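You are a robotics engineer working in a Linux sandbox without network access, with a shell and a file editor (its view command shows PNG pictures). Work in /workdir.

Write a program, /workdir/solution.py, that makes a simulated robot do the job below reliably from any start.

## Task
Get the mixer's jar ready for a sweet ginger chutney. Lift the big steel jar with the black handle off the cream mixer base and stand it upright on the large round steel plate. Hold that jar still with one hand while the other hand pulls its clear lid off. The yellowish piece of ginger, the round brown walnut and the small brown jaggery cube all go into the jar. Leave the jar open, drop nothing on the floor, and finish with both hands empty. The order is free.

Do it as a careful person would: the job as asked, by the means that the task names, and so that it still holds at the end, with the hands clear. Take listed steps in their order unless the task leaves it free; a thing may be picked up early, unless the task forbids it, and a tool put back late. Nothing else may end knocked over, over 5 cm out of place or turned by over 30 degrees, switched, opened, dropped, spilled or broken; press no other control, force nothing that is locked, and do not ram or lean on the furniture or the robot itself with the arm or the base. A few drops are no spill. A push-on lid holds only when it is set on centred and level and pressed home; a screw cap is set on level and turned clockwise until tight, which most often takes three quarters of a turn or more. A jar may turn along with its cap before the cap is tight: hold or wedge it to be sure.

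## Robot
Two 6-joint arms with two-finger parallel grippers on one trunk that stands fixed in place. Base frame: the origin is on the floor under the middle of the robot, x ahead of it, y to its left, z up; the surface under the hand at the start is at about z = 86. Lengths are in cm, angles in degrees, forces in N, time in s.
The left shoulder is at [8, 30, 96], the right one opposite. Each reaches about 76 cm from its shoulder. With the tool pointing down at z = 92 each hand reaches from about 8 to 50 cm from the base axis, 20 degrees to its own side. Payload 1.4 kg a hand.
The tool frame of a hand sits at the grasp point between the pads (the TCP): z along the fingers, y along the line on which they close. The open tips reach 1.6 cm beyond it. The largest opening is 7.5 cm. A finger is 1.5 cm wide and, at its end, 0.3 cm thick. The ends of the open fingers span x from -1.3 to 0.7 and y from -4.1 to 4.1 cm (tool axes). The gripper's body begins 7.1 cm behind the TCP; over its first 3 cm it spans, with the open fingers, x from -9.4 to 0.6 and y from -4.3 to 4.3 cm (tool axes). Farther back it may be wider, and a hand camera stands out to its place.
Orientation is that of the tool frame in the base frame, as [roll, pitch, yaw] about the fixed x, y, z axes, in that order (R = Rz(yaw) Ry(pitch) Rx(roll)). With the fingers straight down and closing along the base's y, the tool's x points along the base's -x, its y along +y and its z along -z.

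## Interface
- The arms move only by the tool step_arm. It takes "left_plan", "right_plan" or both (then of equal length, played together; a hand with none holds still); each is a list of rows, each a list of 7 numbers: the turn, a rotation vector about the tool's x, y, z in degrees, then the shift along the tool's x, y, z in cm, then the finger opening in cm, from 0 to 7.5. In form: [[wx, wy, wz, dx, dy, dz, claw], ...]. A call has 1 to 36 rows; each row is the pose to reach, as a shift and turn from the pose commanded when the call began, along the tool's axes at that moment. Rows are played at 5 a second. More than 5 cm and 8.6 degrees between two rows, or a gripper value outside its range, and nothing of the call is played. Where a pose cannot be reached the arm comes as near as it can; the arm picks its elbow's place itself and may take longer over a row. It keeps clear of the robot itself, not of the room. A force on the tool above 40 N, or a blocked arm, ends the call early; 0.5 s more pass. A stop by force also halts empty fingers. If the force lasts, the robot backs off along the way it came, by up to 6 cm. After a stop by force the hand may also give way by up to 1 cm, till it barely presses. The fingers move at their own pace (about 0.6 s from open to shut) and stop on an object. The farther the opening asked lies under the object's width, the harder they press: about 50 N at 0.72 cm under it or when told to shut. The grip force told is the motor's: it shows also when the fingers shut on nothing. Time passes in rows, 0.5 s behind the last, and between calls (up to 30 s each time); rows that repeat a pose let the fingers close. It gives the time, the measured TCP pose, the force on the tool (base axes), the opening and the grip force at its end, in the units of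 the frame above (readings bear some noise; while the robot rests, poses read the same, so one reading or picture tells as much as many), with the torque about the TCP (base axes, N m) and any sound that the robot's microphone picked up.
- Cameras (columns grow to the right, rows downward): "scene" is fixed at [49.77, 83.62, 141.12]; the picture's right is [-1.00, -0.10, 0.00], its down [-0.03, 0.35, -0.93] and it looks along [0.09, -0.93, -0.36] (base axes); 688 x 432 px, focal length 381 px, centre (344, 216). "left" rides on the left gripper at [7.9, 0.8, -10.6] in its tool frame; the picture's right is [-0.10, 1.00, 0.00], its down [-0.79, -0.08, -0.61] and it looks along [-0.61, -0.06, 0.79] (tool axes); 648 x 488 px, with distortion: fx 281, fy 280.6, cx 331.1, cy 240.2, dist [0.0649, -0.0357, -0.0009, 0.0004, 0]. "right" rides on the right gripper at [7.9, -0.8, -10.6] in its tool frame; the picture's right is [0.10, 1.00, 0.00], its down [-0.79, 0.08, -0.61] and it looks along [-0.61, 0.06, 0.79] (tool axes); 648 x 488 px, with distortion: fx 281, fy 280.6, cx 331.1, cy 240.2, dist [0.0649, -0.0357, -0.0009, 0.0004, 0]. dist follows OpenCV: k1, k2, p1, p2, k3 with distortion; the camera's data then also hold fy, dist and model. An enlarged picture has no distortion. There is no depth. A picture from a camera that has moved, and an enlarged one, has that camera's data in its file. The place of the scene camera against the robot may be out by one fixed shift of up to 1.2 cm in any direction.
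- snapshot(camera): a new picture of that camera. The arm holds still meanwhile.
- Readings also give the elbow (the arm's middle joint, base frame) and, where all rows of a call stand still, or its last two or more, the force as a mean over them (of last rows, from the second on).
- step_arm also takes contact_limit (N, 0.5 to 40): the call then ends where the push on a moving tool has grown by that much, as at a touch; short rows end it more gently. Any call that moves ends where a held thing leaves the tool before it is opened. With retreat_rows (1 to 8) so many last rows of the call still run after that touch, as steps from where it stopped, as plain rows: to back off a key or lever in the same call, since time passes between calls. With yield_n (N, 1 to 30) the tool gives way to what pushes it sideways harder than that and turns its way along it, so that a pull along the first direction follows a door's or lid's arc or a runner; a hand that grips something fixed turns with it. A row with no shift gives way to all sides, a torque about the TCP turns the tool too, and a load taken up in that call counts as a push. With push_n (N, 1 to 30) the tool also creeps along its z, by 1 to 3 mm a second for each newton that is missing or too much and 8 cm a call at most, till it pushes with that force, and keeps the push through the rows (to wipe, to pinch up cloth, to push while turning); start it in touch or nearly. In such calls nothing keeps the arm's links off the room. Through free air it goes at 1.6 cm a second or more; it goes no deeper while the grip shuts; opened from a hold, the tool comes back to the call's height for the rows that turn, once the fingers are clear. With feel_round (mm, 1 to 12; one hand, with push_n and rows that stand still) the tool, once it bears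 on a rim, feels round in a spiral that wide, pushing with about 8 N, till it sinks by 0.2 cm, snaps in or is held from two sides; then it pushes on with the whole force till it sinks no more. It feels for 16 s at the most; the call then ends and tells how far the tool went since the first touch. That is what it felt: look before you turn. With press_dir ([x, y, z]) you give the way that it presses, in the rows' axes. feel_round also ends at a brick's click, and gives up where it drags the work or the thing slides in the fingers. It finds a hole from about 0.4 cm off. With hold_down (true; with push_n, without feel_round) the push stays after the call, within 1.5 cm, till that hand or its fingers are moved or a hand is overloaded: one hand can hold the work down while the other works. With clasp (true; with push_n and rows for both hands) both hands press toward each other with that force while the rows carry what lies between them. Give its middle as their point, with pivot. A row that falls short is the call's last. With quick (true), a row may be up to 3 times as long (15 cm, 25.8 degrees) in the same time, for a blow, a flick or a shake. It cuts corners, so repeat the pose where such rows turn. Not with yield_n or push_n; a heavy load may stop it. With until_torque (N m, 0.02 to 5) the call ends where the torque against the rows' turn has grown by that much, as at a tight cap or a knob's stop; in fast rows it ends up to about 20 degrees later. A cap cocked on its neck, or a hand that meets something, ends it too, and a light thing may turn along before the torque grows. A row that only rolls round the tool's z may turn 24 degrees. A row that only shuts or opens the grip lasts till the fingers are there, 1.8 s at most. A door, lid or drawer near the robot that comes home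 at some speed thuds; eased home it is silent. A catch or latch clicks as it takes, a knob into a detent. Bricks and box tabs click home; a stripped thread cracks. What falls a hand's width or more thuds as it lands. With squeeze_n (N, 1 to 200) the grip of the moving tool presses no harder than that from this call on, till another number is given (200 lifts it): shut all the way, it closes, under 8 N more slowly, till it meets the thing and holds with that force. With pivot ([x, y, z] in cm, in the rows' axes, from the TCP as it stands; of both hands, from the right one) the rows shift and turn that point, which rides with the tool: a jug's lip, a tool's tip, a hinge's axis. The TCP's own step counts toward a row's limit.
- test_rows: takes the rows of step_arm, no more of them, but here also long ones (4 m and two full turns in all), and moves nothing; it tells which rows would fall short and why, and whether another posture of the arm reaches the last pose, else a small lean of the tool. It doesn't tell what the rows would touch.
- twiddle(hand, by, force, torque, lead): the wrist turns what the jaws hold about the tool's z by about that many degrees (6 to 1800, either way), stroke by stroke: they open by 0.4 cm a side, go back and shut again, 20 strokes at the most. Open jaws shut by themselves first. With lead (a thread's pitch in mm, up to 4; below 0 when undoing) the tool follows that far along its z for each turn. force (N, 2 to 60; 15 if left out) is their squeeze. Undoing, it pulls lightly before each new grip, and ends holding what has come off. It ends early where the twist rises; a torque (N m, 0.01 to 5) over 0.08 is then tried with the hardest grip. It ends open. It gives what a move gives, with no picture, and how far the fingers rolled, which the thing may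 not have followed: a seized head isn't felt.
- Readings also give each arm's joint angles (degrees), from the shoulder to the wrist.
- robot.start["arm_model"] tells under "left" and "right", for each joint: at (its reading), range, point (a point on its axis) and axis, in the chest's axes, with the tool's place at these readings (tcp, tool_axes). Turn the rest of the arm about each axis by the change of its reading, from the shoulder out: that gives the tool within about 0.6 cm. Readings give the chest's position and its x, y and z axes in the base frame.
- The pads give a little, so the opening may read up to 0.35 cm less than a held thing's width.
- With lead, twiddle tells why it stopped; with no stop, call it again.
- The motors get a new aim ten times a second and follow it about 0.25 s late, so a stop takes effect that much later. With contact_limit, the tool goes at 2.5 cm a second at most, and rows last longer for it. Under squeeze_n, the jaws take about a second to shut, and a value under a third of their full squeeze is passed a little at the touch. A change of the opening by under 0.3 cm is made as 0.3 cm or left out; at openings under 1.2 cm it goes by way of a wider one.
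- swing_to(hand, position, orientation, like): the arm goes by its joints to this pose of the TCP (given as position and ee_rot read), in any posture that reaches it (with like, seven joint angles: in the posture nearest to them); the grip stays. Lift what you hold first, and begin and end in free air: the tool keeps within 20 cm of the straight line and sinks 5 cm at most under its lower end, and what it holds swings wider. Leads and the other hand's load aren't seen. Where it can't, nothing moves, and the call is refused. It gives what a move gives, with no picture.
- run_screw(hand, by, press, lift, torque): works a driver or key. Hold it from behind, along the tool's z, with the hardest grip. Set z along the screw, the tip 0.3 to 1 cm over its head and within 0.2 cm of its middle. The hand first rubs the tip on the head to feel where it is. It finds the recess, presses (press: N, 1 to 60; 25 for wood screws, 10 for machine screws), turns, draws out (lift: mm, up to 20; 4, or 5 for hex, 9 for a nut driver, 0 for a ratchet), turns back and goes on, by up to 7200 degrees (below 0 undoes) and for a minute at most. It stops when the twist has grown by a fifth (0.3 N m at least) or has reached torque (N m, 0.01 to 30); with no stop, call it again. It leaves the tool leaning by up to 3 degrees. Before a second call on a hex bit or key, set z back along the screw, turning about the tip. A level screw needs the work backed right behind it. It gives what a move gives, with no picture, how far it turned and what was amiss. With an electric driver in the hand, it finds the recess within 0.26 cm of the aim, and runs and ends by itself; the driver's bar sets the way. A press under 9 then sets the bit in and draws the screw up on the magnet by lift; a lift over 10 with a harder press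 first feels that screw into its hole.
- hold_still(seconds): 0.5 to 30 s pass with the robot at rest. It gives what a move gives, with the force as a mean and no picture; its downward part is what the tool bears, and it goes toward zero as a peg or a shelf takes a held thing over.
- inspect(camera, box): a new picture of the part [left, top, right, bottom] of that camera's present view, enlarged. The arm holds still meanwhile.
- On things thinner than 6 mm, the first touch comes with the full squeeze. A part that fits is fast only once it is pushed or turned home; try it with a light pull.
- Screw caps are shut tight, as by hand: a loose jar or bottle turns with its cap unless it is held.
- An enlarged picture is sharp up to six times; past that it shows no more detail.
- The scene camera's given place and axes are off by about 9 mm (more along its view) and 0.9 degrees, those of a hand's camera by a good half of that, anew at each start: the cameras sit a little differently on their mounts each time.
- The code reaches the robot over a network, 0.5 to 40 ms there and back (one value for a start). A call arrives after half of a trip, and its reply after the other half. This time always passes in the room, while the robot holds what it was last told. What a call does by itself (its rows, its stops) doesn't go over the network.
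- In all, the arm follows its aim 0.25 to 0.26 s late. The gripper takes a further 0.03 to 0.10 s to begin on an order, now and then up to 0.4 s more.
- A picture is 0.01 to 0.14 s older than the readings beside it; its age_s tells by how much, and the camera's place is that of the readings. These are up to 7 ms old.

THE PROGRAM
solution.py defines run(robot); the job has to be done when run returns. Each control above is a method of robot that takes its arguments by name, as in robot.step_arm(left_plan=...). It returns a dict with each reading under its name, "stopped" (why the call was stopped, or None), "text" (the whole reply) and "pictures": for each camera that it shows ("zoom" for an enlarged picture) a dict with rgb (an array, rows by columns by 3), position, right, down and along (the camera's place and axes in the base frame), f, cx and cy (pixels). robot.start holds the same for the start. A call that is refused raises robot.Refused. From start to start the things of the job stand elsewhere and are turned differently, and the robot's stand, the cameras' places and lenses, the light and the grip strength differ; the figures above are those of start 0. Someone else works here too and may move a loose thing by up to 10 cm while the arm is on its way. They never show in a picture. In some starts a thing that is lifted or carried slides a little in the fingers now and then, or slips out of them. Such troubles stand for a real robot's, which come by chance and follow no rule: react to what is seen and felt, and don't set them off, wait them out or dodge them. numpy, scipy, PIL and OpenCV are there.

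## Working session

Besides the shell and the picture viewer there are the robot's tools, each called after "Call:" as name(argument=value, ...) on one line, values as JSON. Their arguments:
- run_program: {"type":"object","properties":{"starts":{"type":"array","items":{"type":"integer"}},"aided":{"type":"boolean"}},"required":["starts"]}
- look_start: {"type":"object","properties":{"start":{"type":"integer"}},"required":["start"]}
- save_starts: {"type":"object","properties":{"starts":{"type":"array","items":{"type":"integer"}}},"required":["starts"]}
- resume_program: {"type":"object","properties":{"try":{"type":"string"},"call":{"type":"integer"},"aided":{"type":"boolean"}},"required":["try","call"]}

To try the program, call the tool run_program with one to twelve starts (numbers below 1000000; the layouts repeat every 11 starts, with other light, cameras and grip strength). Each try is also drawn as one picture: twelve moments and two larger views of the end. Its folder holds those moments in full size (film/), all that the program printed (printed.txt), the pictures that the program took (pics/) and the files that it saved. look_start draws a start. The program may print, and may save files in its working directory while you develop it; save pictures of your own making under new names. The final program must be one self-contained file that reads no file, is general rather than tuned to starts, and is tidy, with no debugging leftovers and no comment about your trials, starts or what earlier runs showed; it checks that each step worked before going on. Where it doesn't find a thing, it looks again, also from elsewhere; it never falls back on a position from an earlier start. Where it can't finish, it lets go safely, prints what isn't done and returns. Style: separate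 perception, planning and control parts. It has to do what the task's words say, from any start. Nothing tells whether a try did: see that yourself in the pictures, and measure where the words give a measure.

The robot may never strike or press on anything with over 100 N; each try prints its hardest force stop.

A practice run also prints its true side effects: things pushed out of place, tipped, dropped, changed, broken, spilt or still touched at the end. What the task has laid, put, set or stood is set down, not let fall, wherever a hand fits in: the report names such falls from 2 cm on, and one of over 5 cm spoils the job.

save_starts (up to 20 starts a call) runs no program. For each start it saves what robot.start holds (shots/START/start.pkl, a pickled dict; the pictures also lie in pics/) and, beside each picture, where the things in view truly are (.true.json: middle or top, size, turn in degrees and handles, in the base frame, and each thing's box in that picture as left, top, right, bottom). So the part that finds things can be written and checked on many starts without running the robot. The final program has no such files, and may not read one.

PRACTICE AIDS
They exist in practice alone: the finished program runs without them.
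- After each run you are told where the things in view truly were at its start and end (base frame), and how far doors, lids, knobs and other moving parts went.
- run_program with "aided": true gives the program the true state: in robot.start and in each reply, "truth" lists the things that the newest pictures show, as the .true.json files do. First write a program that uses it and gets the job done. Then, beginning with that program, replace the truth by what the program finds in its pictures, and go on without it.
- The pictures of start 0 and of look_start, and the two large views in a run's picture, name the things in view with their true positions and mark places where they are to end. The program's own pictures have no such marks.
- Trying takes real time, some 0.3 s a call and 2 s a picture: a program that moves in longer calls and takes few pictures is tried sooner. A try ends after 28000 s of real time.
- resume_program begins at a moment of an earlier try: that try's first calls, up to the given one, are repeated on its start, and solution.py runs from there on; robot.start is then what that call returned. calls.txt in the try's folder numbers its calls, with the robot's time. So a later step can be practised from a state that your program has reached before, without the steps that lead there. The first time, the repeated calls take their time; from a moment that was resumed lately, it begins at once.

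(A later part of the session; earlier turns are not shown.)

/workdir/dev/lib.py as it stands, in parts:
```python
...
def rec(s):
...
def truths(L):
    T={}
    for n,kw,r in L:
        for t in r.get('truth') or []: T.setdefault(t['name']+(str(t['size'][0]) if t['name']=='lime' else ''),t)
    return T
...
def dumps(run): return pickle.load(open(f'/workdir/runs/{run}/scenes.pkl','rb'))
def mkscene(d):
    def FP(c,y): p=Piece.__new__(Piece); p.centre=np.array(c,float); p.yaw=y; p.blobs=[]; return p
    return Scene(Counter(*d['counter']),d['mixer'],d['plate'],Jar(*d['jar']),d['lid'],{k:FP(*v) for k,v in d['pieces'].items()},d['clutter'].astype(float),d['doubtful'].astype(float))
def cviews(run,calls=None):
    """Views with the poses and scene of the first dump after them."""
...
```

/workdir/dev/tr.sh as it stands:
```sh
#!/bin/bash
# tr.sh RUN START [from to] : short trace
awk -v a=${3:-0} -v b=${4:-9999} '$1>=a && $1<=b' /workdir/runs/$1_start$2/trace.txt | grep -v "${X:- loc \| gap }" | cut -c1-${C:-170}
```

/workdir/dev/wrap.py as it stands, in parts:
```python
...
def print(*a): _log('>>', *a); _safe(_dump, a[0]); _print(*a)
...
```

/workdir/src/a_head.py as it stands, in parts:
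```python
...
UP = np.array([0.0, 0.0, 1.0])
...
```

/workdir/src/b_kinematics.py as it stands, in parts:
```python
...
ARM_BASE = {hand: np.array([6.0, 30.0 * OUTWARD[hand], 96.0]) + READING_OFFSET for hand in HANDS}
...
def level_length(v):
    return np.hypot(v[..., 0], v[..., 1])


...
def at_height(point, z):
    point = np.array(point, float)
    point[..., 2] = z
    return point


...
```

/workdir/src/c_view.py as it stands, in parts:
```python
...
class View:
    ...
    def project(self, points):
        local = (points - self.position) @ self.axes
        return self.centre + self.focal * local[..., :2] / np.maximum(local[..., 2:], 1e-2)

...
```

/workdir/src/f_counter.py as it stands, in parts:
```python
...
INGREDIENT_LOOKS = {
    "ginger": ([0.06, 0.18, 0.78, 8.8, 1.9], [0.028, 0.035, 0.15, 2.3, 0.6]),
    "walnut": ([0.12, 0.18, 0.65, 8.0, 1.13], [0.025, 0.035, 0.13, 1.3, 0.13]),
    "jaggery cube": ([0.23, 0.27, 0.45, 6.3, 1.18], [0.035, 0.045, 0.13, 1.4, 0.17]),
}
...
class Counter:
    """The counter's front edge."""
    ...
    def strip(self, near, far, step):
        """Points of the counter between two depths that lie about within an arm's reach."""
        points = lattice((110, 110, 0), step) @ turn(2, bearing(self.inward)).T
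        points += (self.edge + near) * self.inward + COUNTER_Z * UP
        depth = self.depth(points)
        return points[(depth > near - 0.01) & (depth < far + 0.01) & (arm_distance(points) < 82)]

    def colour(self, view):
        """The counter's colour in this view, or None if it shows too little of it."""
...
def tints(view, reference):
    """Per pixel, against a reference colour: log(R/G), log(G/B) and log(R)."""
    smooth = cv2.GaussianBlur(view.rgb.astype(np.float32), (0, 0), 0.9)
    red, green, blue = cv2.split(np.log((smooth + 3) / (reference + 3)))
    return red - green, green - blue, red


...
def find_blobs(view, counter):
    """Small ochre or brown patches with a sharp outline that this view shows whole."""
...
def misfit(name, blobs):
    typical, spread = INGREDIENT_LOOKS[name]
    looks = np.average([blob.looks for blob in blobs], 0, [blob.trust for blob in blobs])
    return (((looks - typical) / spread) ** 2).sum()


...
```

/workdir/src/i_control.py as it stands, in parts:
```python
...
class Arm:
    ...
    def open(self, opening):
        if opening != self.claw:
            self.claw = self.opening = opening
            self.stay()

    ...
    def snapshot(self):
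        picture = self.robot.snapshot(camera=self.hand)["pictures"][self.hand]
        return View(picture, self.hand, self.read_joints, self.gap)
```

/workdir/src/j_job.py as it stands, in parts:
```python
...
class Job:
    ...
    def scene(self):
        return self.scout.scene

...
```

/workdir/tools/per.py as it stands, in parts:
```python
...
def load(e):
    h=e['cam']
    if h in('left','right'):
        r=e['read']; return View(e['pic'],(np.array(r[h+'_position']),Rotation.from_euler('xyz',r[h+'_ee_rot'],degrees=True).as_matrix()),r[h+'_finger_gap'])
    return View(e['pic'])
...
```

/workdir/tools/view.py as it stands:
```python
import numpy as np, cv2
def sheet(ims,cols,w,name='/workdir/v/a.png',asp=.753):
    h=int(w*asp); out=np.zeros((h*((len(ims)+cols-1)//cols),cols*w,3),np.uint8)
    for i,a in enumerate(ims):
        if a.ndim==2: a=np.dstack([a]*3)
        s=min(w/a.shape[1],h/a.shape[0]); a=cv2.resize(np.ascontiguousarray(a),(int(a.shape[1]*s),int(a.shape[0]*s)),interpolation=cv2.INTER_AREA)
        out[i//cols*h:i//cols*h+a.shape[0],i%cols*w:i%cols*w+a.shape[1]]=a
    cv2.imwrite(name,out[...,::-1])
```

```bash
cd /workdir/dev && cat > rd.py <<'E'
import pickle,sys
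L=pickle.load(open(f'/workdir/runs/{sys.argv[1]}_start{sys.argv[2]}/rec.pkl','rb'))
for i in range(int(sys.argv[4]),int(sys.argv[5])+1):
    n,k,r=L[i]
    for h in {'l':['left'],'r':['right'],'b':['left','right']}[sys.argv[3]]:
        if 'time_s' in r: print(i,r['time_s'],[x[0] for x in k],h[0],r[h+'_position'],r[h+'_ee_rot'],r[h+'_ft_force'],r[h+'_finger_gap'],r[h+'_grasp_force'],[l for l in r['text'].split('\n') if 'heard' in l])
E
python rd.py 023 43 l 196 203; cat show.py
```

```text
196 442.1 ['r'] l [63.26, 9.33, 104.97] [-172.6, 53.7, 174.3] [3.5, -2.4, -9.1] 3.16 55.7 []
197 443.6 ['l'] l [63.29, 9.38, 105.02] [-172.6, 53.8, 174.4] [-2.7, 1.5, -14.7] 3.16 55.6 []
198 445.8 ['r'] l [65.05, 8.86, 118.62] [-151.6, 74.5, -166.2] [1.8, -0.5, 1.3] 0.0 44.8 ['heard: pop']
199 447.3 ['l'] l [65.09, 8.97, 118.98] [-150.4, 75.0, -165.0] [4.3, -3.7, 2.9] 0.0 44.1 []
200 448.9 ['r'] l [65.08, 8.85, 118.95] [-150.4, 75.0, -165.1] [0.8, -0.3, 0.3] 0.0 44.9 []
201 450.4 ['l'] l [65.1, 8.84, 118.54] [-151.5, 74.6, -166.2] [2.1, -0.3, 1.7] 0.0 44.5 []
202 452.4 ['l'] l [65.15, 8.75, 117.9] [-152.7, 74.0, -167.5] [3.0, -1.0, 1.7] 6.98 0.2 []
203 455.7 ['l'] l [58.95, 10.99, 118.21] [-152.2, 74.1, -167.1] [5.6, -1.8, 3.4] 6.98 0.2 []
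import sys,glob,cv2,numpy as np
sys.path.append('/workdir/tools'); from view import sheet
# usage: show.py cols w run:pattern ...
ims=[]
for a in sys.argv[3:]:
    run,pats=a.split(':')
    for p in pats.split(','):
        for f in sorted(glob.glob(f'/workdir/runs/{run}/'+(f'film/{p[1:]}*.png' if p[0]=='f' else f'pics/{p}*.png'))):
            im=cv2.imread(f)[...,::-1]; im=np.ascontiguousarray(im if p[0]=='f' or 'scene' in f else im[::-1,::-1]); cv2.putText(im,run[4:]+' '+f.split('/')[-1],(5,20),0,.7,(255,255,0),2); ims.append(im)
sheet(ims,int(sys.argv[1]),int(sys.argv[2]))
```

View /workdir/runs/023_start43/film.png

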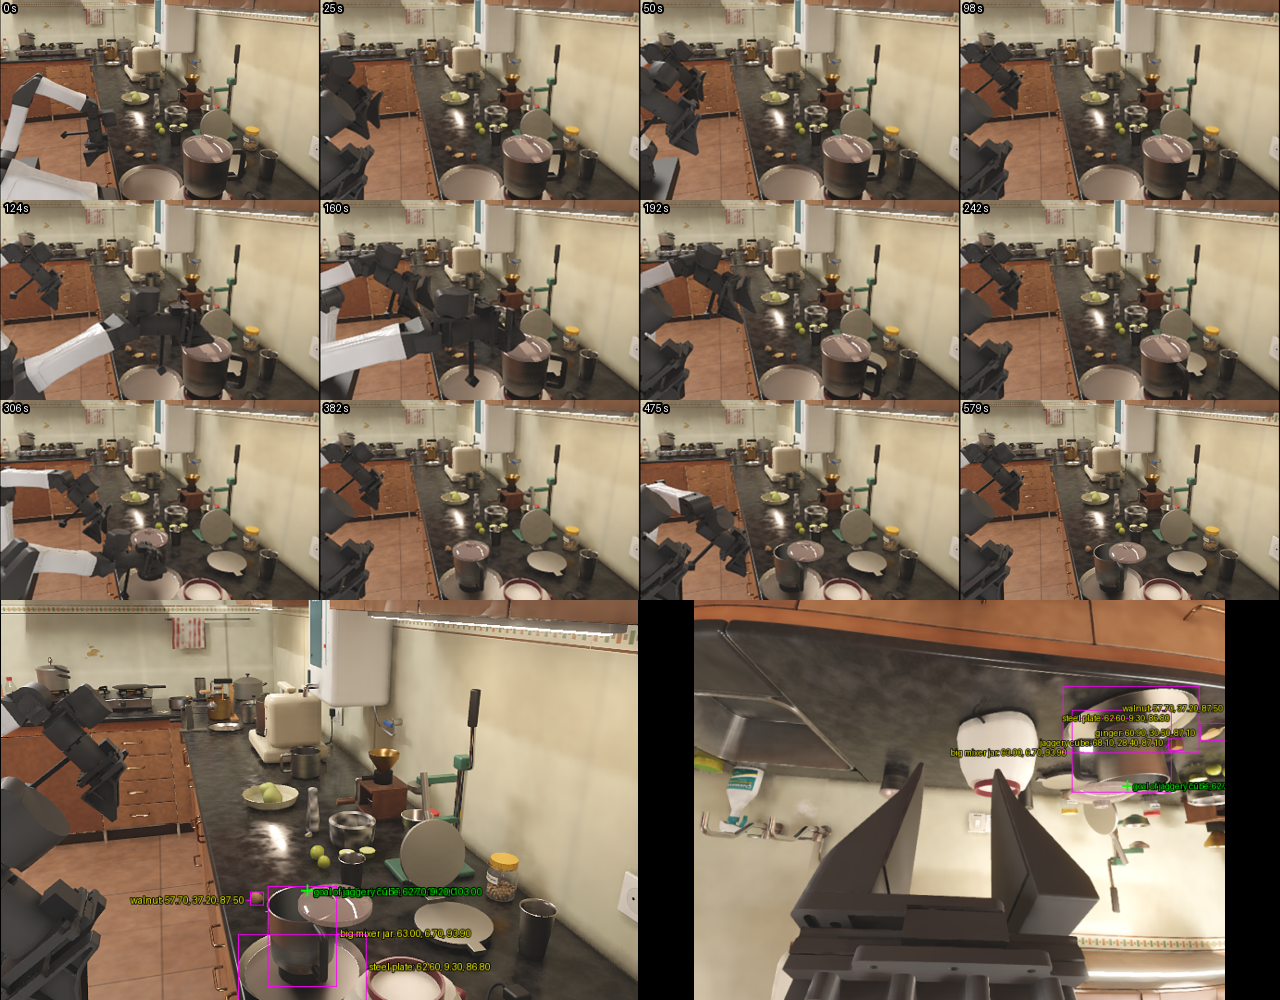

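```bash
cd /workdir/dev && cat > t48.py <<'E'
exec(open('/workdir/dev/lib.py').read())
ims=[]
for run,calls in (('023_start43',[176,177,233,238,248,249]),('023_start34',range(135,142))):
  for v in cviews(run,calls)[:4 if '43' in run else 2]:
    sc=v.scene; ref=sc.counter.colour(v); c=v.project(sc.jar.foot+15*UP); h=int(281*13/np.linalg.norm(sc.jar.foot+15*UP-v.position))
    a,b,l=tints(v,ref); pk=cv2.applyColorMap(np.clip((cv2.GaussianBlur(a-b,(0,0),1.5)+.05)/.2*255,0,255).astype(np.uint8),cv2.COLORMAP_JET)[...,::-1]; pk[~v.clear]=0
    print(v.call,ref)
    for im in (v.rgb,pk): ims.append(np.ascontiguousarray(cv2.resize(cv2.getRectSubPix(np.ascontiguousarray(im),(2*h,2*h),tuple(map(float,c))),(300,300),interpolation=cv2.INTER_CUBIC)[::-1,::-1]))
sheet(ims,4,300)
E
python t48.py
```

```text
233 [82. 72. 60.]
238 [102.  89.  70.]
249 [76. 67. 60.]
```

View /workdir/v/a.png

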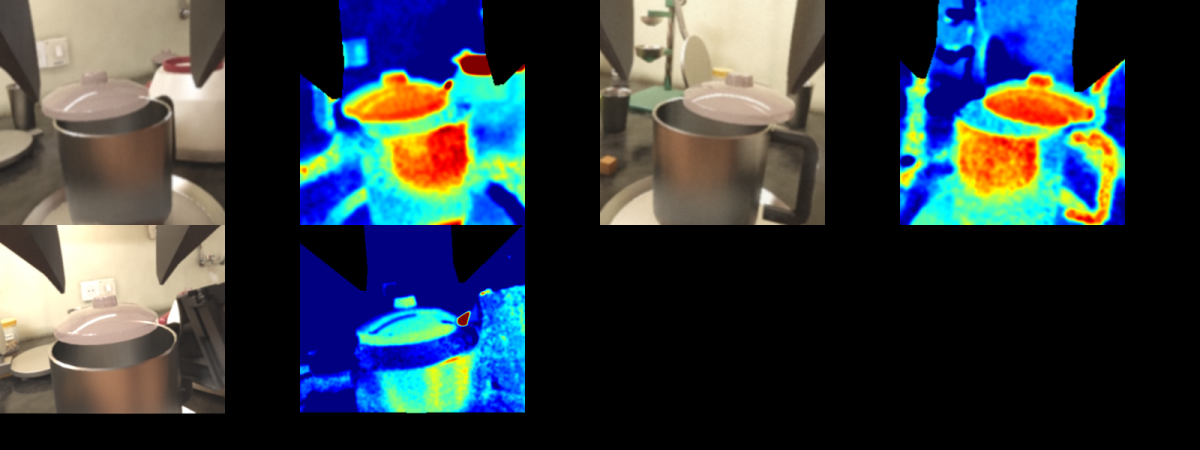

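```bash
cd /workdir/dev && ./tr.sh 023 37 95 125 | head -8; ./tr.sh 023 39 0 999 | grep " in \|map\|TWIST\|piece" | head -24; cat > t49.py <<'E'
exec(open('/workdir/dev/lib.py').read())
ims=[]
def draw(sc,extra=()):
    im=np.full((600,450,3),255,np.uint8); P=lambda p:(int((p[0]+30)*3),int((110-p[1])*3))
    for p in sc.counter.strip(0,60,1): cv2.circle(im,P(p),2,(220,220,220),-1)
    for p in sc.doubtful: cv2.circle(im,P(p),2,(250,200,0),-1)
    for p in sc.clutter: cv2.circle(im,P(p),2,(255,0,0) if p[2]<90 else (255,150,150),-1 if p[2]<90 else 1)
    for p,r in [(sc.plate,12.4),(sc.mixer,12),(sc.jar.foot,6.5)]+[(q.centre,2) for q in sc.pieces.values()]+[(b,4) for b in ARM_BASE.values()]+list(extra): cv2.circle(im,P(p),int(3*r),(0,0,255),1)
    return im
if __name__=='__main__':
  for s in (37,39,34):
    D=dumps(f'023_start{s}'); i,l,d=next((x for x in D if 'lid down' in x[1]),D[8]); ims.append(draw(mkscene(d)))
  sheet(ims,3,400)
E
python t49.py; cat ../tools/view.py | head -20
```

```text
 99   jar [72.7 -4.2 86.4] 159 lid 1 true [73.2 -5.4 86.4] 158.0 tilt 0
101   jar [72.7 -4.3 86.4] 159 lid 1 true [73.2 -5.4 86.4] 158.0 tilt 0
107   in l [62.7 -1.  94.1] hd -81 p 18 err [-0.1 -0.   0.4] trim 0.4 c 2.5
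112   in r [ 72.7  -4.3 104.6] hd 36 p 10 err [-0.1 -0.   0.2] trim 0.0 c 2.5
125   !! ['heard: pop']
 34   map n16 j[22.8 66.2] f4 t0.3 clutter 3011 2332
 44 TWIST_JAR [np.float64(-30.0)] cpu 30
 50   in l [ 58.   40.1 119.5] hd 26 p 25 err [-0.2 -0.   0.1] trim 0.0 c 0.0
 79   in l [ 50.3  47.  108.7] hd 51 p 18 err [-0.3  0.1  0. ] trim 0.0 c 1.3
107   map n7 g[ 8.2 79.3] f11 t0.4 j[23.  65.9] f3 t0.4 clutter 4662 968
117 TWIST_JAR [np.float64(105.0)] cpu 55
123   in l [ 29.5  49.1 105.1] hd -13 p 35 err [ 0.2 -0.1  0.4] trim 0.0 c 0.0
146   in r [32.7 39.8 94.2] hd 59 p 14 err [-0.   0.   0.5] trim 0.0 c 6.3
151   in l [ 28.8  49.5 105.2] hd 41 p 40 err [ 0.3 -0.   0.3] trim 0.0 c 0.0
169 >> Setback in trying to pull the lid off: found no way to put the lid down.
169 >> Trouble in clearing the left hand: found no way to put the lid down.
169 >> Trouble in clearing the left hand: found no way to put the lid down.
175   piece True [22.6 65.6 87.1] 0 f14 true [23.7, 65.2, 87.1] 114.0
177   piece True [22.6 66.1 87.1] 0 f5 true [23.7, 65.2, 87.1] 114.0
179   in l [22.6 66.1 87.8] hd 75 p 60 err [0.1 0.1 0.3] trim 0.0 c 0.1
181 >> Setback in trying to put the jaggery cube into the jar: the left hand doesn't hold the jaggery cube.
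188   piece True [21.7 65.3 87.1] 0 f6 true [22.8, 64.8, 87.1] 129.0
190   piece True [21.6 65.4 87.1] 0 f5 true [22.8, 64.8, 87.1] 129.0
192   in l [21.6 65.4 87.8] hd 76 p 60 err [-0.  -0.   0.4] trim 0.0 c 0.1
195   !! ['stopped in row 3 (left hand): the held thing left the tool; the commanded pose is now the measured one']
195 >> Setback in trying to put the jaggery cube into the jar: the left arm was stopped: stopped in row 3 (left hand): the held thing left the tool; the commanded pose is
203   piece True [ 8.  78.8 87.2] 174 f14 true [9.3, 78.4, 87.1] 172.0
205   piece True [ 7.7 78.6 87.2] 174 f12 true [9.3, 78.4, 87.1] 172.0
207   in l [ 7.7 78.6 87.7] hd 158 p 52 err [-0.   0.   0.5] trim 0.0 c 2.4
import numpy as np, cv2
def sheet(ims,cols,w,name='/workdir/v/a.png',asp=.753):
    h=int(w*asp); out=np.zeros((h*((len(ims)+cols-1)//cols),cols*w,3),np.uint8)
    for i,a in enumerate(ims):
        if a.ndim==2: a=np.dstack([a]*3)
        s=min(w/a.shape[1],h/a.shape[0]); a=cv2.resize(np.ascontiguousarray(a),(int(a.shape[1]*s),int(a.shape[0]*s)),interpolation=cv2.INTER_AREA)
        out[i//cols*h:i//cols*h+a.shape[0],i%cols*w:i%cols*w+a.shape[1]]=a
    cv2.imwrite(name,out[...,::-1])
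```

View /workdir/v/a.png

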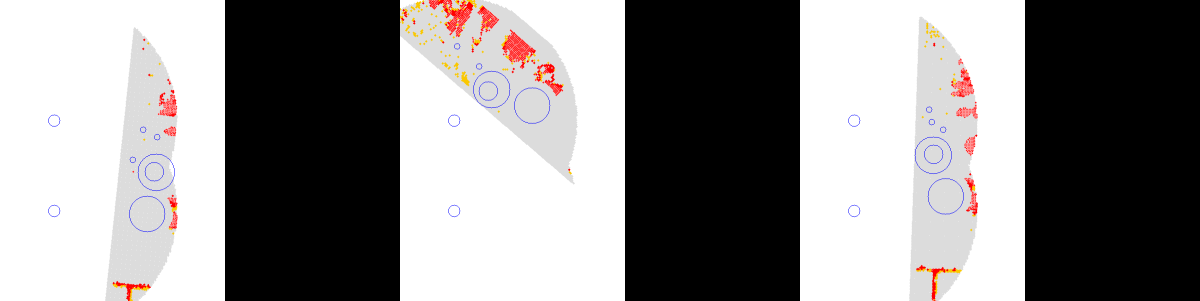

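```bash
cd /workdir/dev && sed -n 75,227p ../src/f_counter.py; cat > t50.py <<'E'
exec(open('/workdir/dev/lib.py').read())
ims=[]
for v in cviews('023_start39',range(88,108)):
    im=v.rgb.copy(); p=v.project(np.array([13.2,53.7,87.5])); cv2.circle(im,tuple(np.clip(p,-1e4,1e4).astype(int).tolist()),18,(0,255,0),2); ims.append(im[::-1,::-1]); print(v.call,v.hand,v.position,v.sc if 0 else v.scene.counter.colour(v))
sheet(ims,4,320)
E
python t50.py
```

```text
    """Points over the counter behind which no view shows bare stone, or that no view shows."""
    floor = counter.strip(4, 50, 1)
    points = floor + np.arange(1, 12)[:, None, None] * UP
    seen, busy = np.zeros((2,) + points.shape[:2])
    for view in views:
        reference = counter.colour(view)
        if reference is None:
            continue
        redness, yellowness, light = tints(view, reference)
        marked = (view.edges(1.2).max(-1) > 110) | (abs(light - 0.1) > 0.4) | (np.hypot(redness, yellowness) > 0.2)
        pixels = view.index(view.project(points))
        seen += view.clear[pixels]
        busy += view.clear[pixels] * cv2.dilate(marked.astype(np.uint8), np.ones((4, 4)))[pixels]
    standing = np.logical_and.accumulate((seen >= 3) & (busy >= 0.85 * seen))
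    return points[standing & standing[1]], floor[seen[0] - busy[0] < 1]


@dataclass
class Blob:
    """A patch of one view that may be an ingredient."""
    view: View
    centre: np.ndarray
    looks: np.ndarray
    frame: np.ndarray  # two axes across the line of sight
    shape: np.ndarray  # which points of SHAPE_GRID it covers in that frame
    trust: float  # near and steep views count most


def find_blobs(view, counter):
    """Small ochre or brown patches with a sharp outline that this view shows whole."""
    reference = counter.colour(view)
    if reference is None:
        return []
    redness, yellowness, light = colours = tints(view, reference)
    mask = ((redness + yellowness + 0.2 * light > 0.23) & (yellowness > 0.05)
            & (redness > -0.12 * light) & (light > 0.1)).astype(np.uint8)
    mask = cv2.morphologyEx(cv2.medianBlur(mask, 3), cv2.MORPH_CLOSE, np.ones((3, 3)))
    border = mask > cv2.erode(mask, np.ones((3, 3)))
    contrast = cv2.morphologyEx(light, cv2.MORPH_GRADIENT, np.ones((5, 5)))
    _, labels, boxes, _ = cv2.connectedComponentsWithStats(mask)
    blobs = []
    for label in np.flatnonzero(boxes[1:, 4] > 40) + 1:
        patch = np.nonzero(labels == label)
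        rays = view.rays(np.column_stack(patch[::-1]))
        shares = (rays @ view.axes[:, 2]) ** 3 / view.focal.prod()
        sight = unit(shares @ rays)
        if view.clear[patch].mean() < 0.97 or sight[2] > -0.2:
            continue
        distance = (INGREDIENT_Z - view.position[2]) / sight[2]
        centre, area = view.position + distance * sight, shares.sum() * distance ** 2
        if not (3 < area < 22 and counter.depth(centre) > 0 and arm_distance(centre) < 86
                and np.median(contrast[patch][border[patch]]) > 0.2):
            continue
        _, width, length = np.sqrt(abs(np.linalg.eigvalsh(np.cov(rays.T, aweights=shares))))
        looks = np.r_[[np.median(colour[patch]) for colour in colours], area, length / width]
        aside = unit(np.cross(sight, UP))
        frame = np.array([aside, np.cross(sight, aside)])
        shape = labels[view.index(view.project(centre + SHAPE_GRID @ frame))] == label
        blobs.append(Blob(view, centre, looks, frame, shape, (30 * sight[2] / distance) ** 2))
    return blobs


def group_blobs(blobs):
    """One group for each spot where blobs of at least two views agree."""
    groups = []
    blobs = sorted(blobs, key=lambda blob: -blob.trust)
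    while blobs:
        close = np.array([level_length(blob.centre - blobs[0].centre) < 2.2 for blob in blobs])
        if close.sum() > 1:
            groups.append(list(itertools.compress(blobs, close)))
        blobs = list(itertools.compress(blobs, ~close))
    return groups


def misfit(name, blobs):
    typical, spread = INGREDIENT_LOOKS[name]
    looks = np.average([blob.looks for blob in blobs], 0, [blob.trust for blob in blobs])
    return (((looks - typical) / spread) ** 2).sum()


def name_groups(groups, names, cost, limit):
    """The likeliest group of blobs for each name; a name that fits none is left out."""
    options = [[(limit, None)] + [(cost(name, group), i) for i, group in enumerate(groups)]
               for name in names]

    def total(choice):
        taken = [i for _, i in choice if i is not None]
        return sum(price for price, _ in choice) if len(set(taken)) == len(taken) else np.inf

    best = min(itertools.product(*options), key=total)
    return {name: groups[i] for name, (_, i) in zip(names, best) if i is not None}


def ginger_shapes(projections, shifts):
    """Which points of the shifted SHAPE_GRID the ginger covers, for each projection."""
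    covered = False
    for middle, half_axes, angles in GINGER_LOBES:
        spread = projections @ Rotation.from_euler("xyz", angles, True).as_matrix() * half_axes
        away = SHAPE_GRID + (shifts - projections @ middle)[:, None]
        covered |= (away @ np.linalg.inv(spread @ np.swapaxes(spread, 1, 2)) * away).sum(-1) < 1
    return covered


def ginger_pose(blobs):
    """The ginger's yaw, on whichever side it lies, and its middle as each blob shows it."""
    yaw, roll = combinations(np.arange(-180, 180, 6), (0, 90, 180, 270))
    score, middles = 0.0, []
    for blob in blobs:
        projections = blob.frame @ turn(2, yaw) @ turn(0, roll)
        shapes = ginger_shapes(projections, 0)
        shifts = shapes @ SHAPE_GRID / shapes.sum(1, keepdims=True)
        shapes = ginger_shapes(projections, shifts)
        overlap = (shapes & blob.shape).sum(1) / (shapes | blob.shape).sum(1)
        score += np.sqrt(blob.trust) * (overlap - 0.1 * (roll != 0))
        middles.append(blob.centre - shifts @ blob.frame)
    return yaw[score.argmax()], np.array(middles)[:, score.argmax()]


class Piece:
    """An ingredient on the counter, placed by the first of its blobs and turned by all."""

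    def __init__(self, name, blobs):
        self.blobs = blobs[:5]
        self.yaw, middles = ginger_pose(self.blobs) if name == "ginger" else (0, [blobs[0].centre])
        view = blobs[0].view
        self.centre = view.on_plane(view.project(middles[0]),
                                    COUNTER_Z + INGREDIENT_HEIGHTS[name] / 2)


def find_pieces(views, counter, names, limit):
    """Those of the named ingredients that at least two of the views show."""
    groups = group_blobs([blob for view in views for blob in find_blobs(view, counter)])
    return {name: Piece(name, blobs)
            for name, blobs in name_groups(groups, names, misfit, limit).items()}


def track_pieces(view, counter, pieces):
    """Those of the known pieces that one view shows, where they were or not far from there."""
    def cost(name, blobs):
        old = pieces[name].centre
        shift = level_length(blobs[0].centre - old)
        place_seen = view.shows(old + lattice((3, 3, 0), 3)).all()
        if shift > (16 if place_seen else 3):
            return np.inf
        return misfit(name, blobs) + min(12, (shift / 1.2) ** 2)

    found = {}
    groups = [[blob] for blob in find_blobs(view, counter)]
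    for name, blobs in name_groups(groups, list(pieces), cost, 28).items():
        found[name] = Piece(name, blobs + pieces[name].blobs)
        if level_length(found[name].centre - pieces[name].centre) > SAME_PLACE:
            found[name] = Piece(name, blobs)
    return found
94 left [ 44.   23.1 110.5] [40. 38. 35.]
96 left [ 29.9  31.3 114. ] [46. 43. 40.]
98 left [ 18.8  29.5 114.2] [51. 47. 43.]
100 left [  9.5  37.4 114. ] [60. 54. 47.]
102 left [  5.1  48.4 114. ] [64. 58. 51.]
104 left [ -3.6  60.3 110.1] [66. 60. 53.]
106 left [-11.5  66.  111.2] [57. 52. 47.]
```

View /workdir/v/a.png

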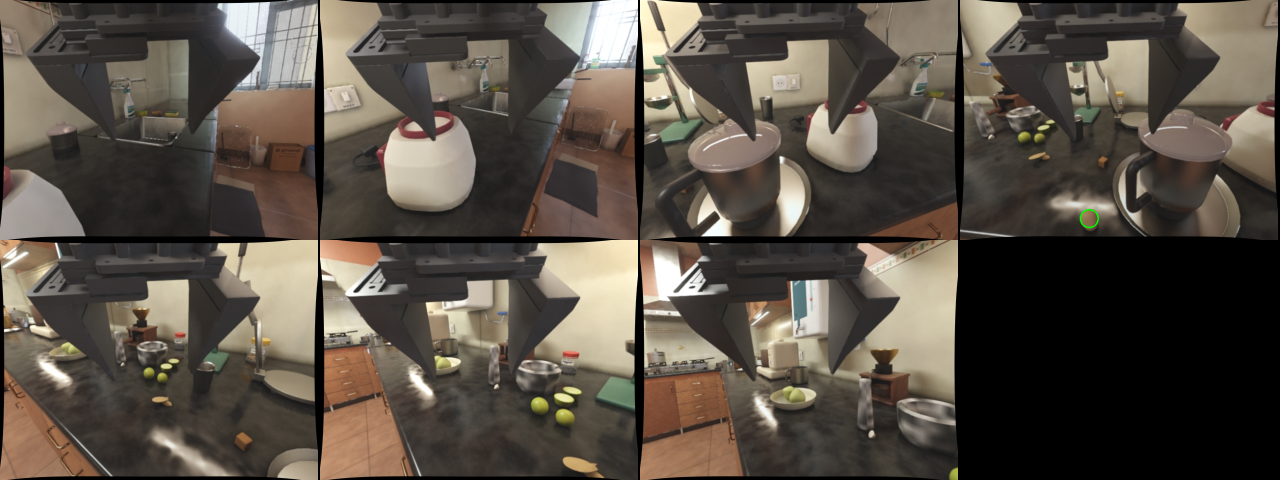

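```bash
cd /workdir && sed -n '178,183p' runs/023_start43/calls.txt | cut -c1-100; cat > solution.py <<'E'
import numpy as np
from scipy.spatial.transform import Rotation
def run(robot):
    r=robot.start; R=Rotation.from_euler('xyz',r['left_ee_rot'],degrees=True).as_matrix(); f=R[:,2]*[1,1,0]; f/=np.linalg.norm(f); up=np.array([0,0,1.])
    p=robot.snapshot(camera='scene')['pictures']['scene']; d=np.array([62.6,9.3,104.5])-p['position']; u=p['cx']+p['f']*(d@p['right'])/(d@p['along']); v=p['cy']+p['f']*(d@p['down'])/(d@p['along'])
    def zoom(): robot.inspect(camera='scene',box=[int(u-45),int(v-32),int(u+45),int(v+32)])
    def go(d,c): 
        r=robot.step_arm(left_plan=[[0,0,0,*(d@R*k/3),c] for k in (1,2,3,3,3)]); return r
    print(r['left_position'],r['left_finger_gap']); zoom()
    for s in (-.6,-.6,1.8):
        go(0*up,6); go(1.5*up,6); go(s*f,6); go(-1.5*up,6); r=go(0*up,0); print(s,r['left_position'],r['left_finger_gap']); zoom()
E
```

```text
178 412.1 s step_arm
179 414.9 s step_arm
180 416.4 s step_arm
181 418.4 s step_arm
182 419.9 s step_arm
183 421.9 s step_arm
```

Call:
resume_program(try="023_start43", call=181, aided=true)

```text
start 43: the program ran to its end; ended at 443 s after 20 calls; force stops 0; side effects: mixer jar/cap is still touched; mixer jar is still touched; picture: runs/024_start43/film.png
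truly, at the start (base frame, cm): big mixer jar middle [75.0, -18.0, 108.5], turned -9.0 degrees; steel plate middle [62.6, 9.3, 86.8], turned -179.0 degrees; ginger middle [60.9, 30.5, 87.1], turned -8.0 degrees; walnut middle [57.7, 37.2, 87.5], turned -62.0 degrees; jaggery cube middle [68.1, 28.4, 87.1], turned -86.0 degrees; mixer grinder middle [72.4, -17.3, 94.2], turned 121.0 degrees; spice top drawer middle [68.2, -31.0, 66.4], slid to 0.0 (shut 0.0, open 40.0); plate top drawer middle [66.1, 24.9, 63.1], slid to 0.0 (shut 0.0, open 40.0); mixer grinder cord middle [81.0, -17.4, 86.9]; steel tumbler middle [81.9, 38.8, 90.3], turned -179.0 degrees; lime middle [78.1, 51.2, 87.8], turned -56.0 degrees
truly, at the end (base frame, cm): big mixer jar middle [63.0, 6.7, 93.9], turned -81.0 degrees; steel plate middle [62.6, 9.3, 86.8], turned -179.0 degrees; big mixer jar lid middle [62.6, 9.2, 103.4], turned -82.0 degrees; mixer grinder middle [72.4, -17.3, 94.2], turned 121.0 degrees; mixer speed knob middle [82.1, -11.4, 91.9], turned to -60.0 degrees (shut -60.0, open 60.0); mixer grinder cord middle [81.0, -17.4, 86.9]; mixer grinder plug middle [97.0, -10.6, 88.1], turned -175.0 degrees; puri press middle [98.0, 15.1, 87.8], turned -89.0 degrees; steel tumbler middle [81.9, 38.8, 90.3], turned -179.0 degrees; puri press lid middle [97.7, 27.7, 100.7], turned to 105.0 degrees (shut 0.0, open 105.0); plate top drawer middle [66.1, 24.9, 63.1], slid to 0.0 (shut 0.0, open 40.0); spice top drawer middle [68.2, -31.0, 66.4], slid to 0.0 (shut 0.0, open 40.0)
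truly, parts that move: spice top drawer slides from 0 (shut) to 400 (open) mm: 0 at the start, 0 to 0 on the way, 0 at the end; plate top drawer slides from 0 (shut) to 400 (open) mm: 0 at the start, 0 to 0 on the way, 0 at the end; mixer speed knob turns from -60 (shut) to 60 (open) degrees: -60 at the start, -60 to -60 on the way, -60 at the end; puri press lid turns from 0 (shut) to 105 (open) degrees: 105 at the start, 105 to 105 on the way, 105 at the end
[63.08, 9.31, 104.43] 3.16
-0.6 [62.91, 9.27, 104.29] 3.28
-0.6 [62.3, 9.51, 104.25] 3.31
1.8 [64.24, 9.0, 104.38] 2.65
```

```bash
cd /workdir/dev && ls ../runs/024_start43/pics | tail -6; python - <<'E'
import sys,glob,cv2
sys.path.append('/workdir/tools'); from view import sheet
sheet([cv2.imread(f)[...,::-1] for f in sorted(glob.glob('/workdir/runs/024_start43/pics/*zoom*.png'))],2,560)
E
```

```text
226_zoom.json
226_zoom.png
232_zoom.json
232_zoom.png
239_zoom.json
239_zoom.png
```

View /workdir/v/a.png

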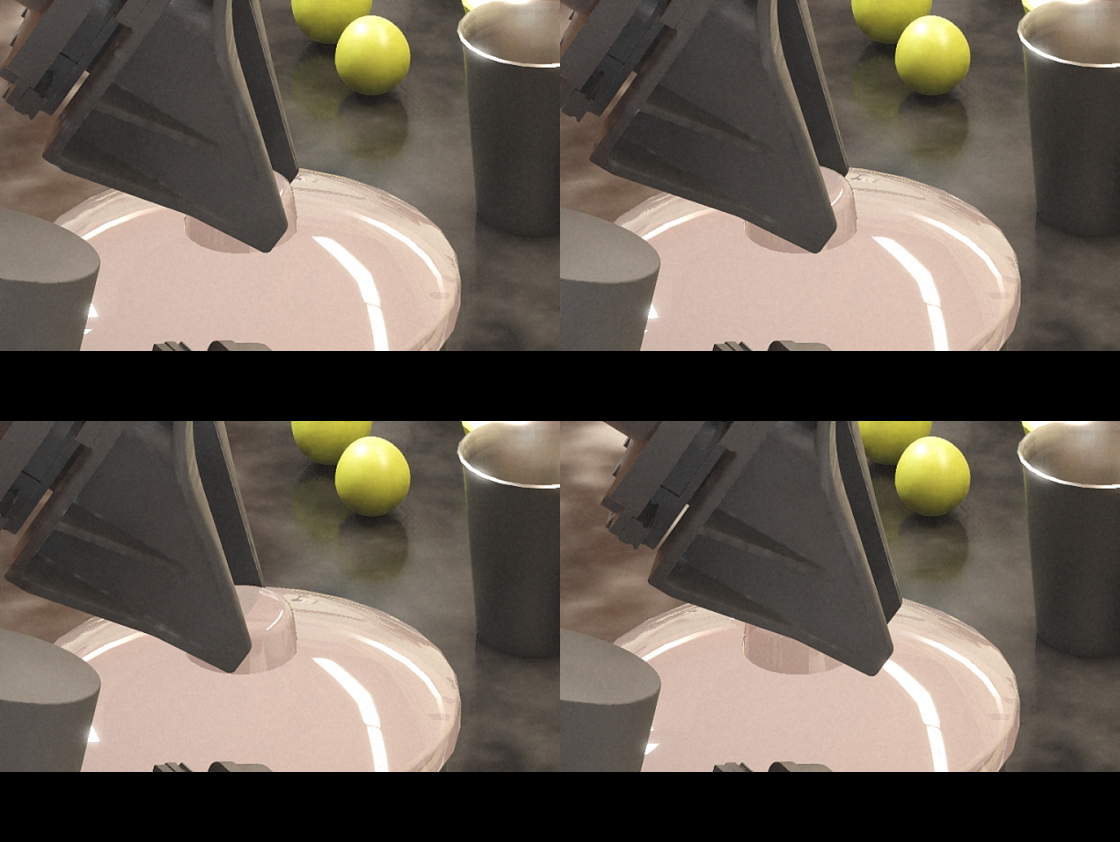

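```bash
cd /workdir/dev && ./tr.sh 023 37 160 205 | grep -v "Trouble\|PUT_DOWN\|CLEAR" | head -24; cat > t51.py <<'E'
exec(open('/workdir/dev/lib.py').read())
ims=[]
for v in cviews(sys.argv[1],range(int(sys.argv[2]),int(sys.argv[3])+1)):
    im=v.rgb.copy(); im[~v.clear]//=2
    for b in find_blobs(v,v.scene.counter):
        cv2.circle(im,tuple(v.project(b.centre).astype(int).tolist()),28,(0,255,0),1); print(v.call,b.centre,np.round(b.looks,2).tolist(),[round(misfit(n,[b])) for n in INGREDIENT_LOOKS])
    ims.append(im[::-1,::-1])
sheet(ims,min(4,len(ims)),320)
E
python t51.py 023_start37 180 203
```

```text
170   in l [ 70.9  -3.4 102.4] hd -27 p 10 err [-0.3 -0.2 -0.3] trim 1.8 c 16.7
170   let_go l [ 70.6  -3.6 102.1] err [-0.3 -0.2 -0.3]
171   !! ['heard: thud']
172 ADD ['ginger'] cpu 63
175   piece True [75.  19.1 87.2] 84 f18 true [76.1, 17.8, 87.1] 85.0
175 RAKE ['ginger'] cpu 63
179   in l [76.2 18.8 88.2] hd -13 p 34 err [ 0.1 -0.   0.4] trim 0.6 c 0.1
180   let_go l [67.1 20.3 88.7] err [ 0.8 -0.1  0.5]
184   piece True [65.9 20.6 87.2] 84 f16 true [67.0, 19.6, 87.1] 85.0
184 RAKE ['ginger'] cpu 65
189   in l [67.1 20.4 88.2] hd -13 p 34 err [-0.1  0.1  0.8] trim 0.5 c 0.1
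190   let_go l [61.6 21.2 89. ] err [ 0.4 -0.1  0.8]
194   piece True [60.8 21.8 87.2] 84 f17 true [61.8, 20.7, 87.1] 86.0
196   piece False [60.8 21.8 87.2] 84 f17 true [61.8, 20.7, 87.1] 86.0
196 >> Setback in trying to put the ginger into the jar: the ginger isn't where it was.
196   let_go l [60.  23.7 96.1] err [-0.1  0.   0.4]
197 ADD ['ginger'] cpu 68
199   piece True [60.8 21.4 87.2] 84 f18 true [61.8, 20.7, 87.1] 86.0
201   piece False [60.8 21.4 87.2] 84 f18 true [61.8, 20.7, 87.1] 86.0
201 >> Setback in trying to put the ginger into the jar: the ginger isn't where it was.
201   let_go l [59.9 23.5 95.8] err [-0.1  0.2  0.1]
202   let_go l [ 29.9  30.  116.1] err [-0.3 -0.  -0.1]
203 >> Not done: put the ginger into the jar.
184 [66.  20.7 87.3] [0.12, 0.27, 1.07, 10.03, 2.52] [16, 134, 102]
184 [85.6 41.7 87.3] [-0.07, 0.74, 0.97, 8.69, 1.24] [284, 325, 205]
184 [84.4 35.8 87.3] [-0.06, 0.71, 0.87, 9.03, 1.34] [247, 285, 179]
184 [ 74.  -24.5  87.3] [0.03, 0.06, 0.89, 3.24, 1.67] [19, 59, 79]
194 [60.9 21.8 87.3] [0.1, 0.27, 1.04, 9.6, 2.61] [13, 148, 111]
194 [91.1 37.3 87.3] [-0.08, 0.35, 0.92, 21.29, 1.73] [79, 217, 219]
194 [87.3 42.3 87.3] [-0.09, 0.69, 0.94, 5.93, 1.47] [246, 298, 188]
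194 [76.8 -3.9 87.3] [0.03, 0.06, 0.88, 5.06, 2.05] [16, 83, 92]
196 [61.7 21.4 87.3] [0.1, 0.32, 1.24, 7.3, 1.72] [29, 58, 62]
196 [66.7 -8.1 87.3] [0.02, 0.08, 0.9, 15.58, 1.48] [20, 70, 113]
199 [60.9 21.5 87.3] [0.1, 0.3, 1.08, 10.41, 2.45] [19, 129, 102]
199 [85.  35.5 87.3] [-0.07, 0.72, 0.87, 8.12, 1.52] [257, 305, 189]
199 [86.4 41.5 87.3] [-0.08, 0.73, 0.94, 7.35, 1.46] [273, 322, 200]
201 [61.7 21.4 87.3] [0.11, 0.32, 1.25, 7.27, 1.73] [29, 59, 62]
201 [66.7 -8.3 87.3] [0.03, 0.08, 0.9, 15.65, 1.59] [20, 74, 115]
```

View /workdir/v/a.png

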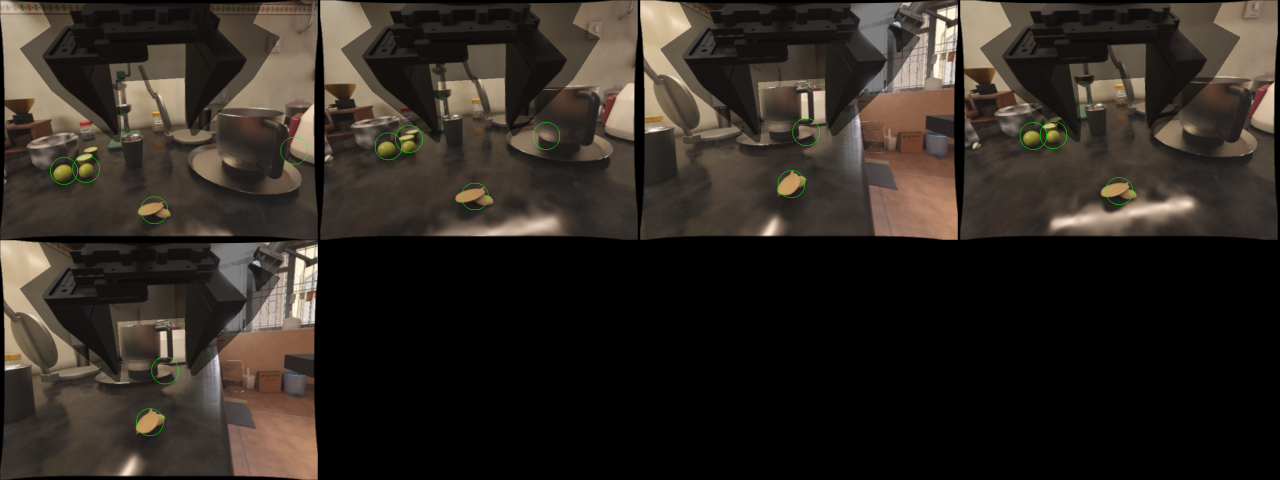

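```bash
cd /workdir/dev && cat > t52.py <<'E'
"""collect labelled blobs of aided runs -> data/blobs_RUN.pkl"""
exec(open('/workdir/dev/lib.py').read())
for run in sys.argv[1:]:
    out=[]; T0=truths(pickle.load(open(f'../runs/{run}/rec.pkl','rb')))
    for v in cviews(run):
        sc=v.scene; off=at_height(sc.plate-T0['steel plate']['centre'],0)
        for b in find_blobs(v,sc.counter):
            d,n=min([(level_length(b.centre-off-t['centre']),t['name']) for t in v.truth or [] if max(t['size'])<8 and t['centre'][2]<89]+[(3.5,'none')])
            ray=v.position+np.linspace(0,1,60)[:,None]*(b.centre-v.position)
            hid=((level_length(ray-sc.jar.foot)<6.5)&(ray[:,2]<sc.jar.foot[2]+16)).any() or ((level_length(ray-sc.mixer)<10)&(ray[:,2]<101)).any()
            out.append((n,b.looks,b.trust,hid,v.call,b.centre,sc.counter.colour(v)))
    pickle.dump(out,open(f'../data/blobs_{run}.pkl','wb'))
E
export OMP_NUM_THREADS=1; (python t52.py 023_start{34,35,37,39} & python t52.py 023_start{40,42,43,44}; wait); cat > t53.py <<'E'
exec(open('/workdir/dev/lib.py').read())
np.set_printoptions(precision=2)
D=[(f[-10:-4],)+x for f in sorted(glob.glob('../data/blobs_*.pkl')) for x in pickle.load(open(f,'rb')) if not x[3] and x[2]>.12]
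for n in INGREDIENT_LOOKS:
    X=np.array([d[2] for d in D if d[1]==n]); print(n,len(X),np.median(X,0),X.std(0),'\n',np.percentile(X,[2,98],axis=0))
    if n=='ginger': print(np.corrcoef(X.T)[:3])
im=np.full((500,1000,3),255,np.uint8); col={'ginger':(230,180,0),'walnut':(0,0,255),'jaggery cube':(255,0,0),'none':(0,0,0)}
for d in D:
    x=d[2]; c=col.get(d[1],(0,200,0)); cv2.circle(im,(int(150+x[0]*1000),int(500-x[1]*1000)),2,c,-1); cv2.circle(im,(int(520+x[2]*300),int(500-x[1]*1000)),2,c,-1)
sheet([im],1,1000,asp=.5); print(collections.Counter(d[1] for d in D))
E
python t53.py
```

```text
Traceback (most recent call last):
  File "/workdir/dev/t52.py", line 8, in <module>
    d,n=min([(level_length(b.centre-off-t['centre']),t['name']) for t in v.truth or [] if max(t['size'])<8 and t['centre'][2]<89]+[(3.5,'none')])
                                                                                              ~^^^^^^^^
KeyError: 'size'
Traceback (most recent call last):
  File "/workdir/dev/t52.py", line 8, in <module>
    d,n=min([(level_length(b.centre-off-t['centre']),t['name']) for t in v.truth or [] if max(t['size'])<8 and t['centre'][2]<89]+[(3.5,'none')])
                                                                                              ~^^^^^^^^
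KeyError: 'size'
numpy/_core/fromnumeric.py:3860: RuntimeWarning: Mean of empty slice.
  return _methods._mean(a, axis=axis, dtype=dtype,
numpy/_core/_methods.py:144: RuntimeWarning: invalid value encountered in scalar divide
  ret = ret.dtype.type(ret / rcount)
numpy/_core/_methods.py:222: RuntimeWarning: Degrees of freedom <= 0 for slice
  ret = _var(a, axis=axis, dtype=dtype, out=out, ddof=ddof,
numpy/_core/_methods.py:180: RuntimeWarning: invalid value encountered in divide
  arrmean = um.true_divide(arrmean, div, out=arrmean,
numpy/_core/_methods.py:214: RuntimeWarning: invalid value encountered in scalar divide
  ret = ret.dtype.type(ret / rcount)
Traceback (most recent call last):
  File "/workdir/dev/t53.py", line 5, in <module>
    X=np.array([d[2] for d in D if d[1]==n]); print(n,len(X),np.median(X,0),X.std(0),'\n',np.percentile(X,[2,98],axis=0))
                                                                                          ~~~~~~~~~~~~~^^^^^^^^^^^^^^^^^
IndexError: index -1 is out of bounds for axis 0 with size 0
```

View /workdir/v/a.png

```text
The path /workdir/v/a.png does not exist. Please provide a valid path.
```

```bash
cd /workdir/dev && sed -i "s/t\['size'\])<8/t.get('size',[9]))<8/" t52.py; export OMP_NUM_THREADS=1; (python t52.py 023_start{34,35,37,39} & python t52.py 023_start{40,42,43,44}; wait) 2>&1 | tail -3; python t53.py 2>&1 | tail -20
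```

```text
ginger 68 [0.09 0.25 0.96 8.25 2.09] [0.02 0.03 0.12 1.35 0.57] 
 [[ 0.04  0.21  0.76  5.28  1.09]
 [ 0.12  0.32  1.21 10.76  2.91]]
[[ 1.    0.4   0.05  0.18  0.33]
 [ 0.4   1.    0.4   0.02  0.1 ]
 [ 0.05  0.4   1.    0.15 -0.41]]
walnut 66 [0.15 0.2  0.72 8.07 1.12] [0.02 0.02 0.09 0.53 0.06] 
 [[0.1  0.16 0.56 7.07 1.02]
 [0.17 0.23 0.9  8.97 1.23]]
jaggery cube 81 [0.26 0.28 0.53 5.94 1.25] [0.02 0.03 0.12 0.93 0.14] 
 [[0.22 0.23 0.38 4.28 1.03]
 [0.3  0.35 0.87 8.03 1.53]]
Counter({'jaggery cube': 81, 'ginger': 68, 'walnut': 66, 'none': 28, 'lime': 17, 'lime half': 1})
```

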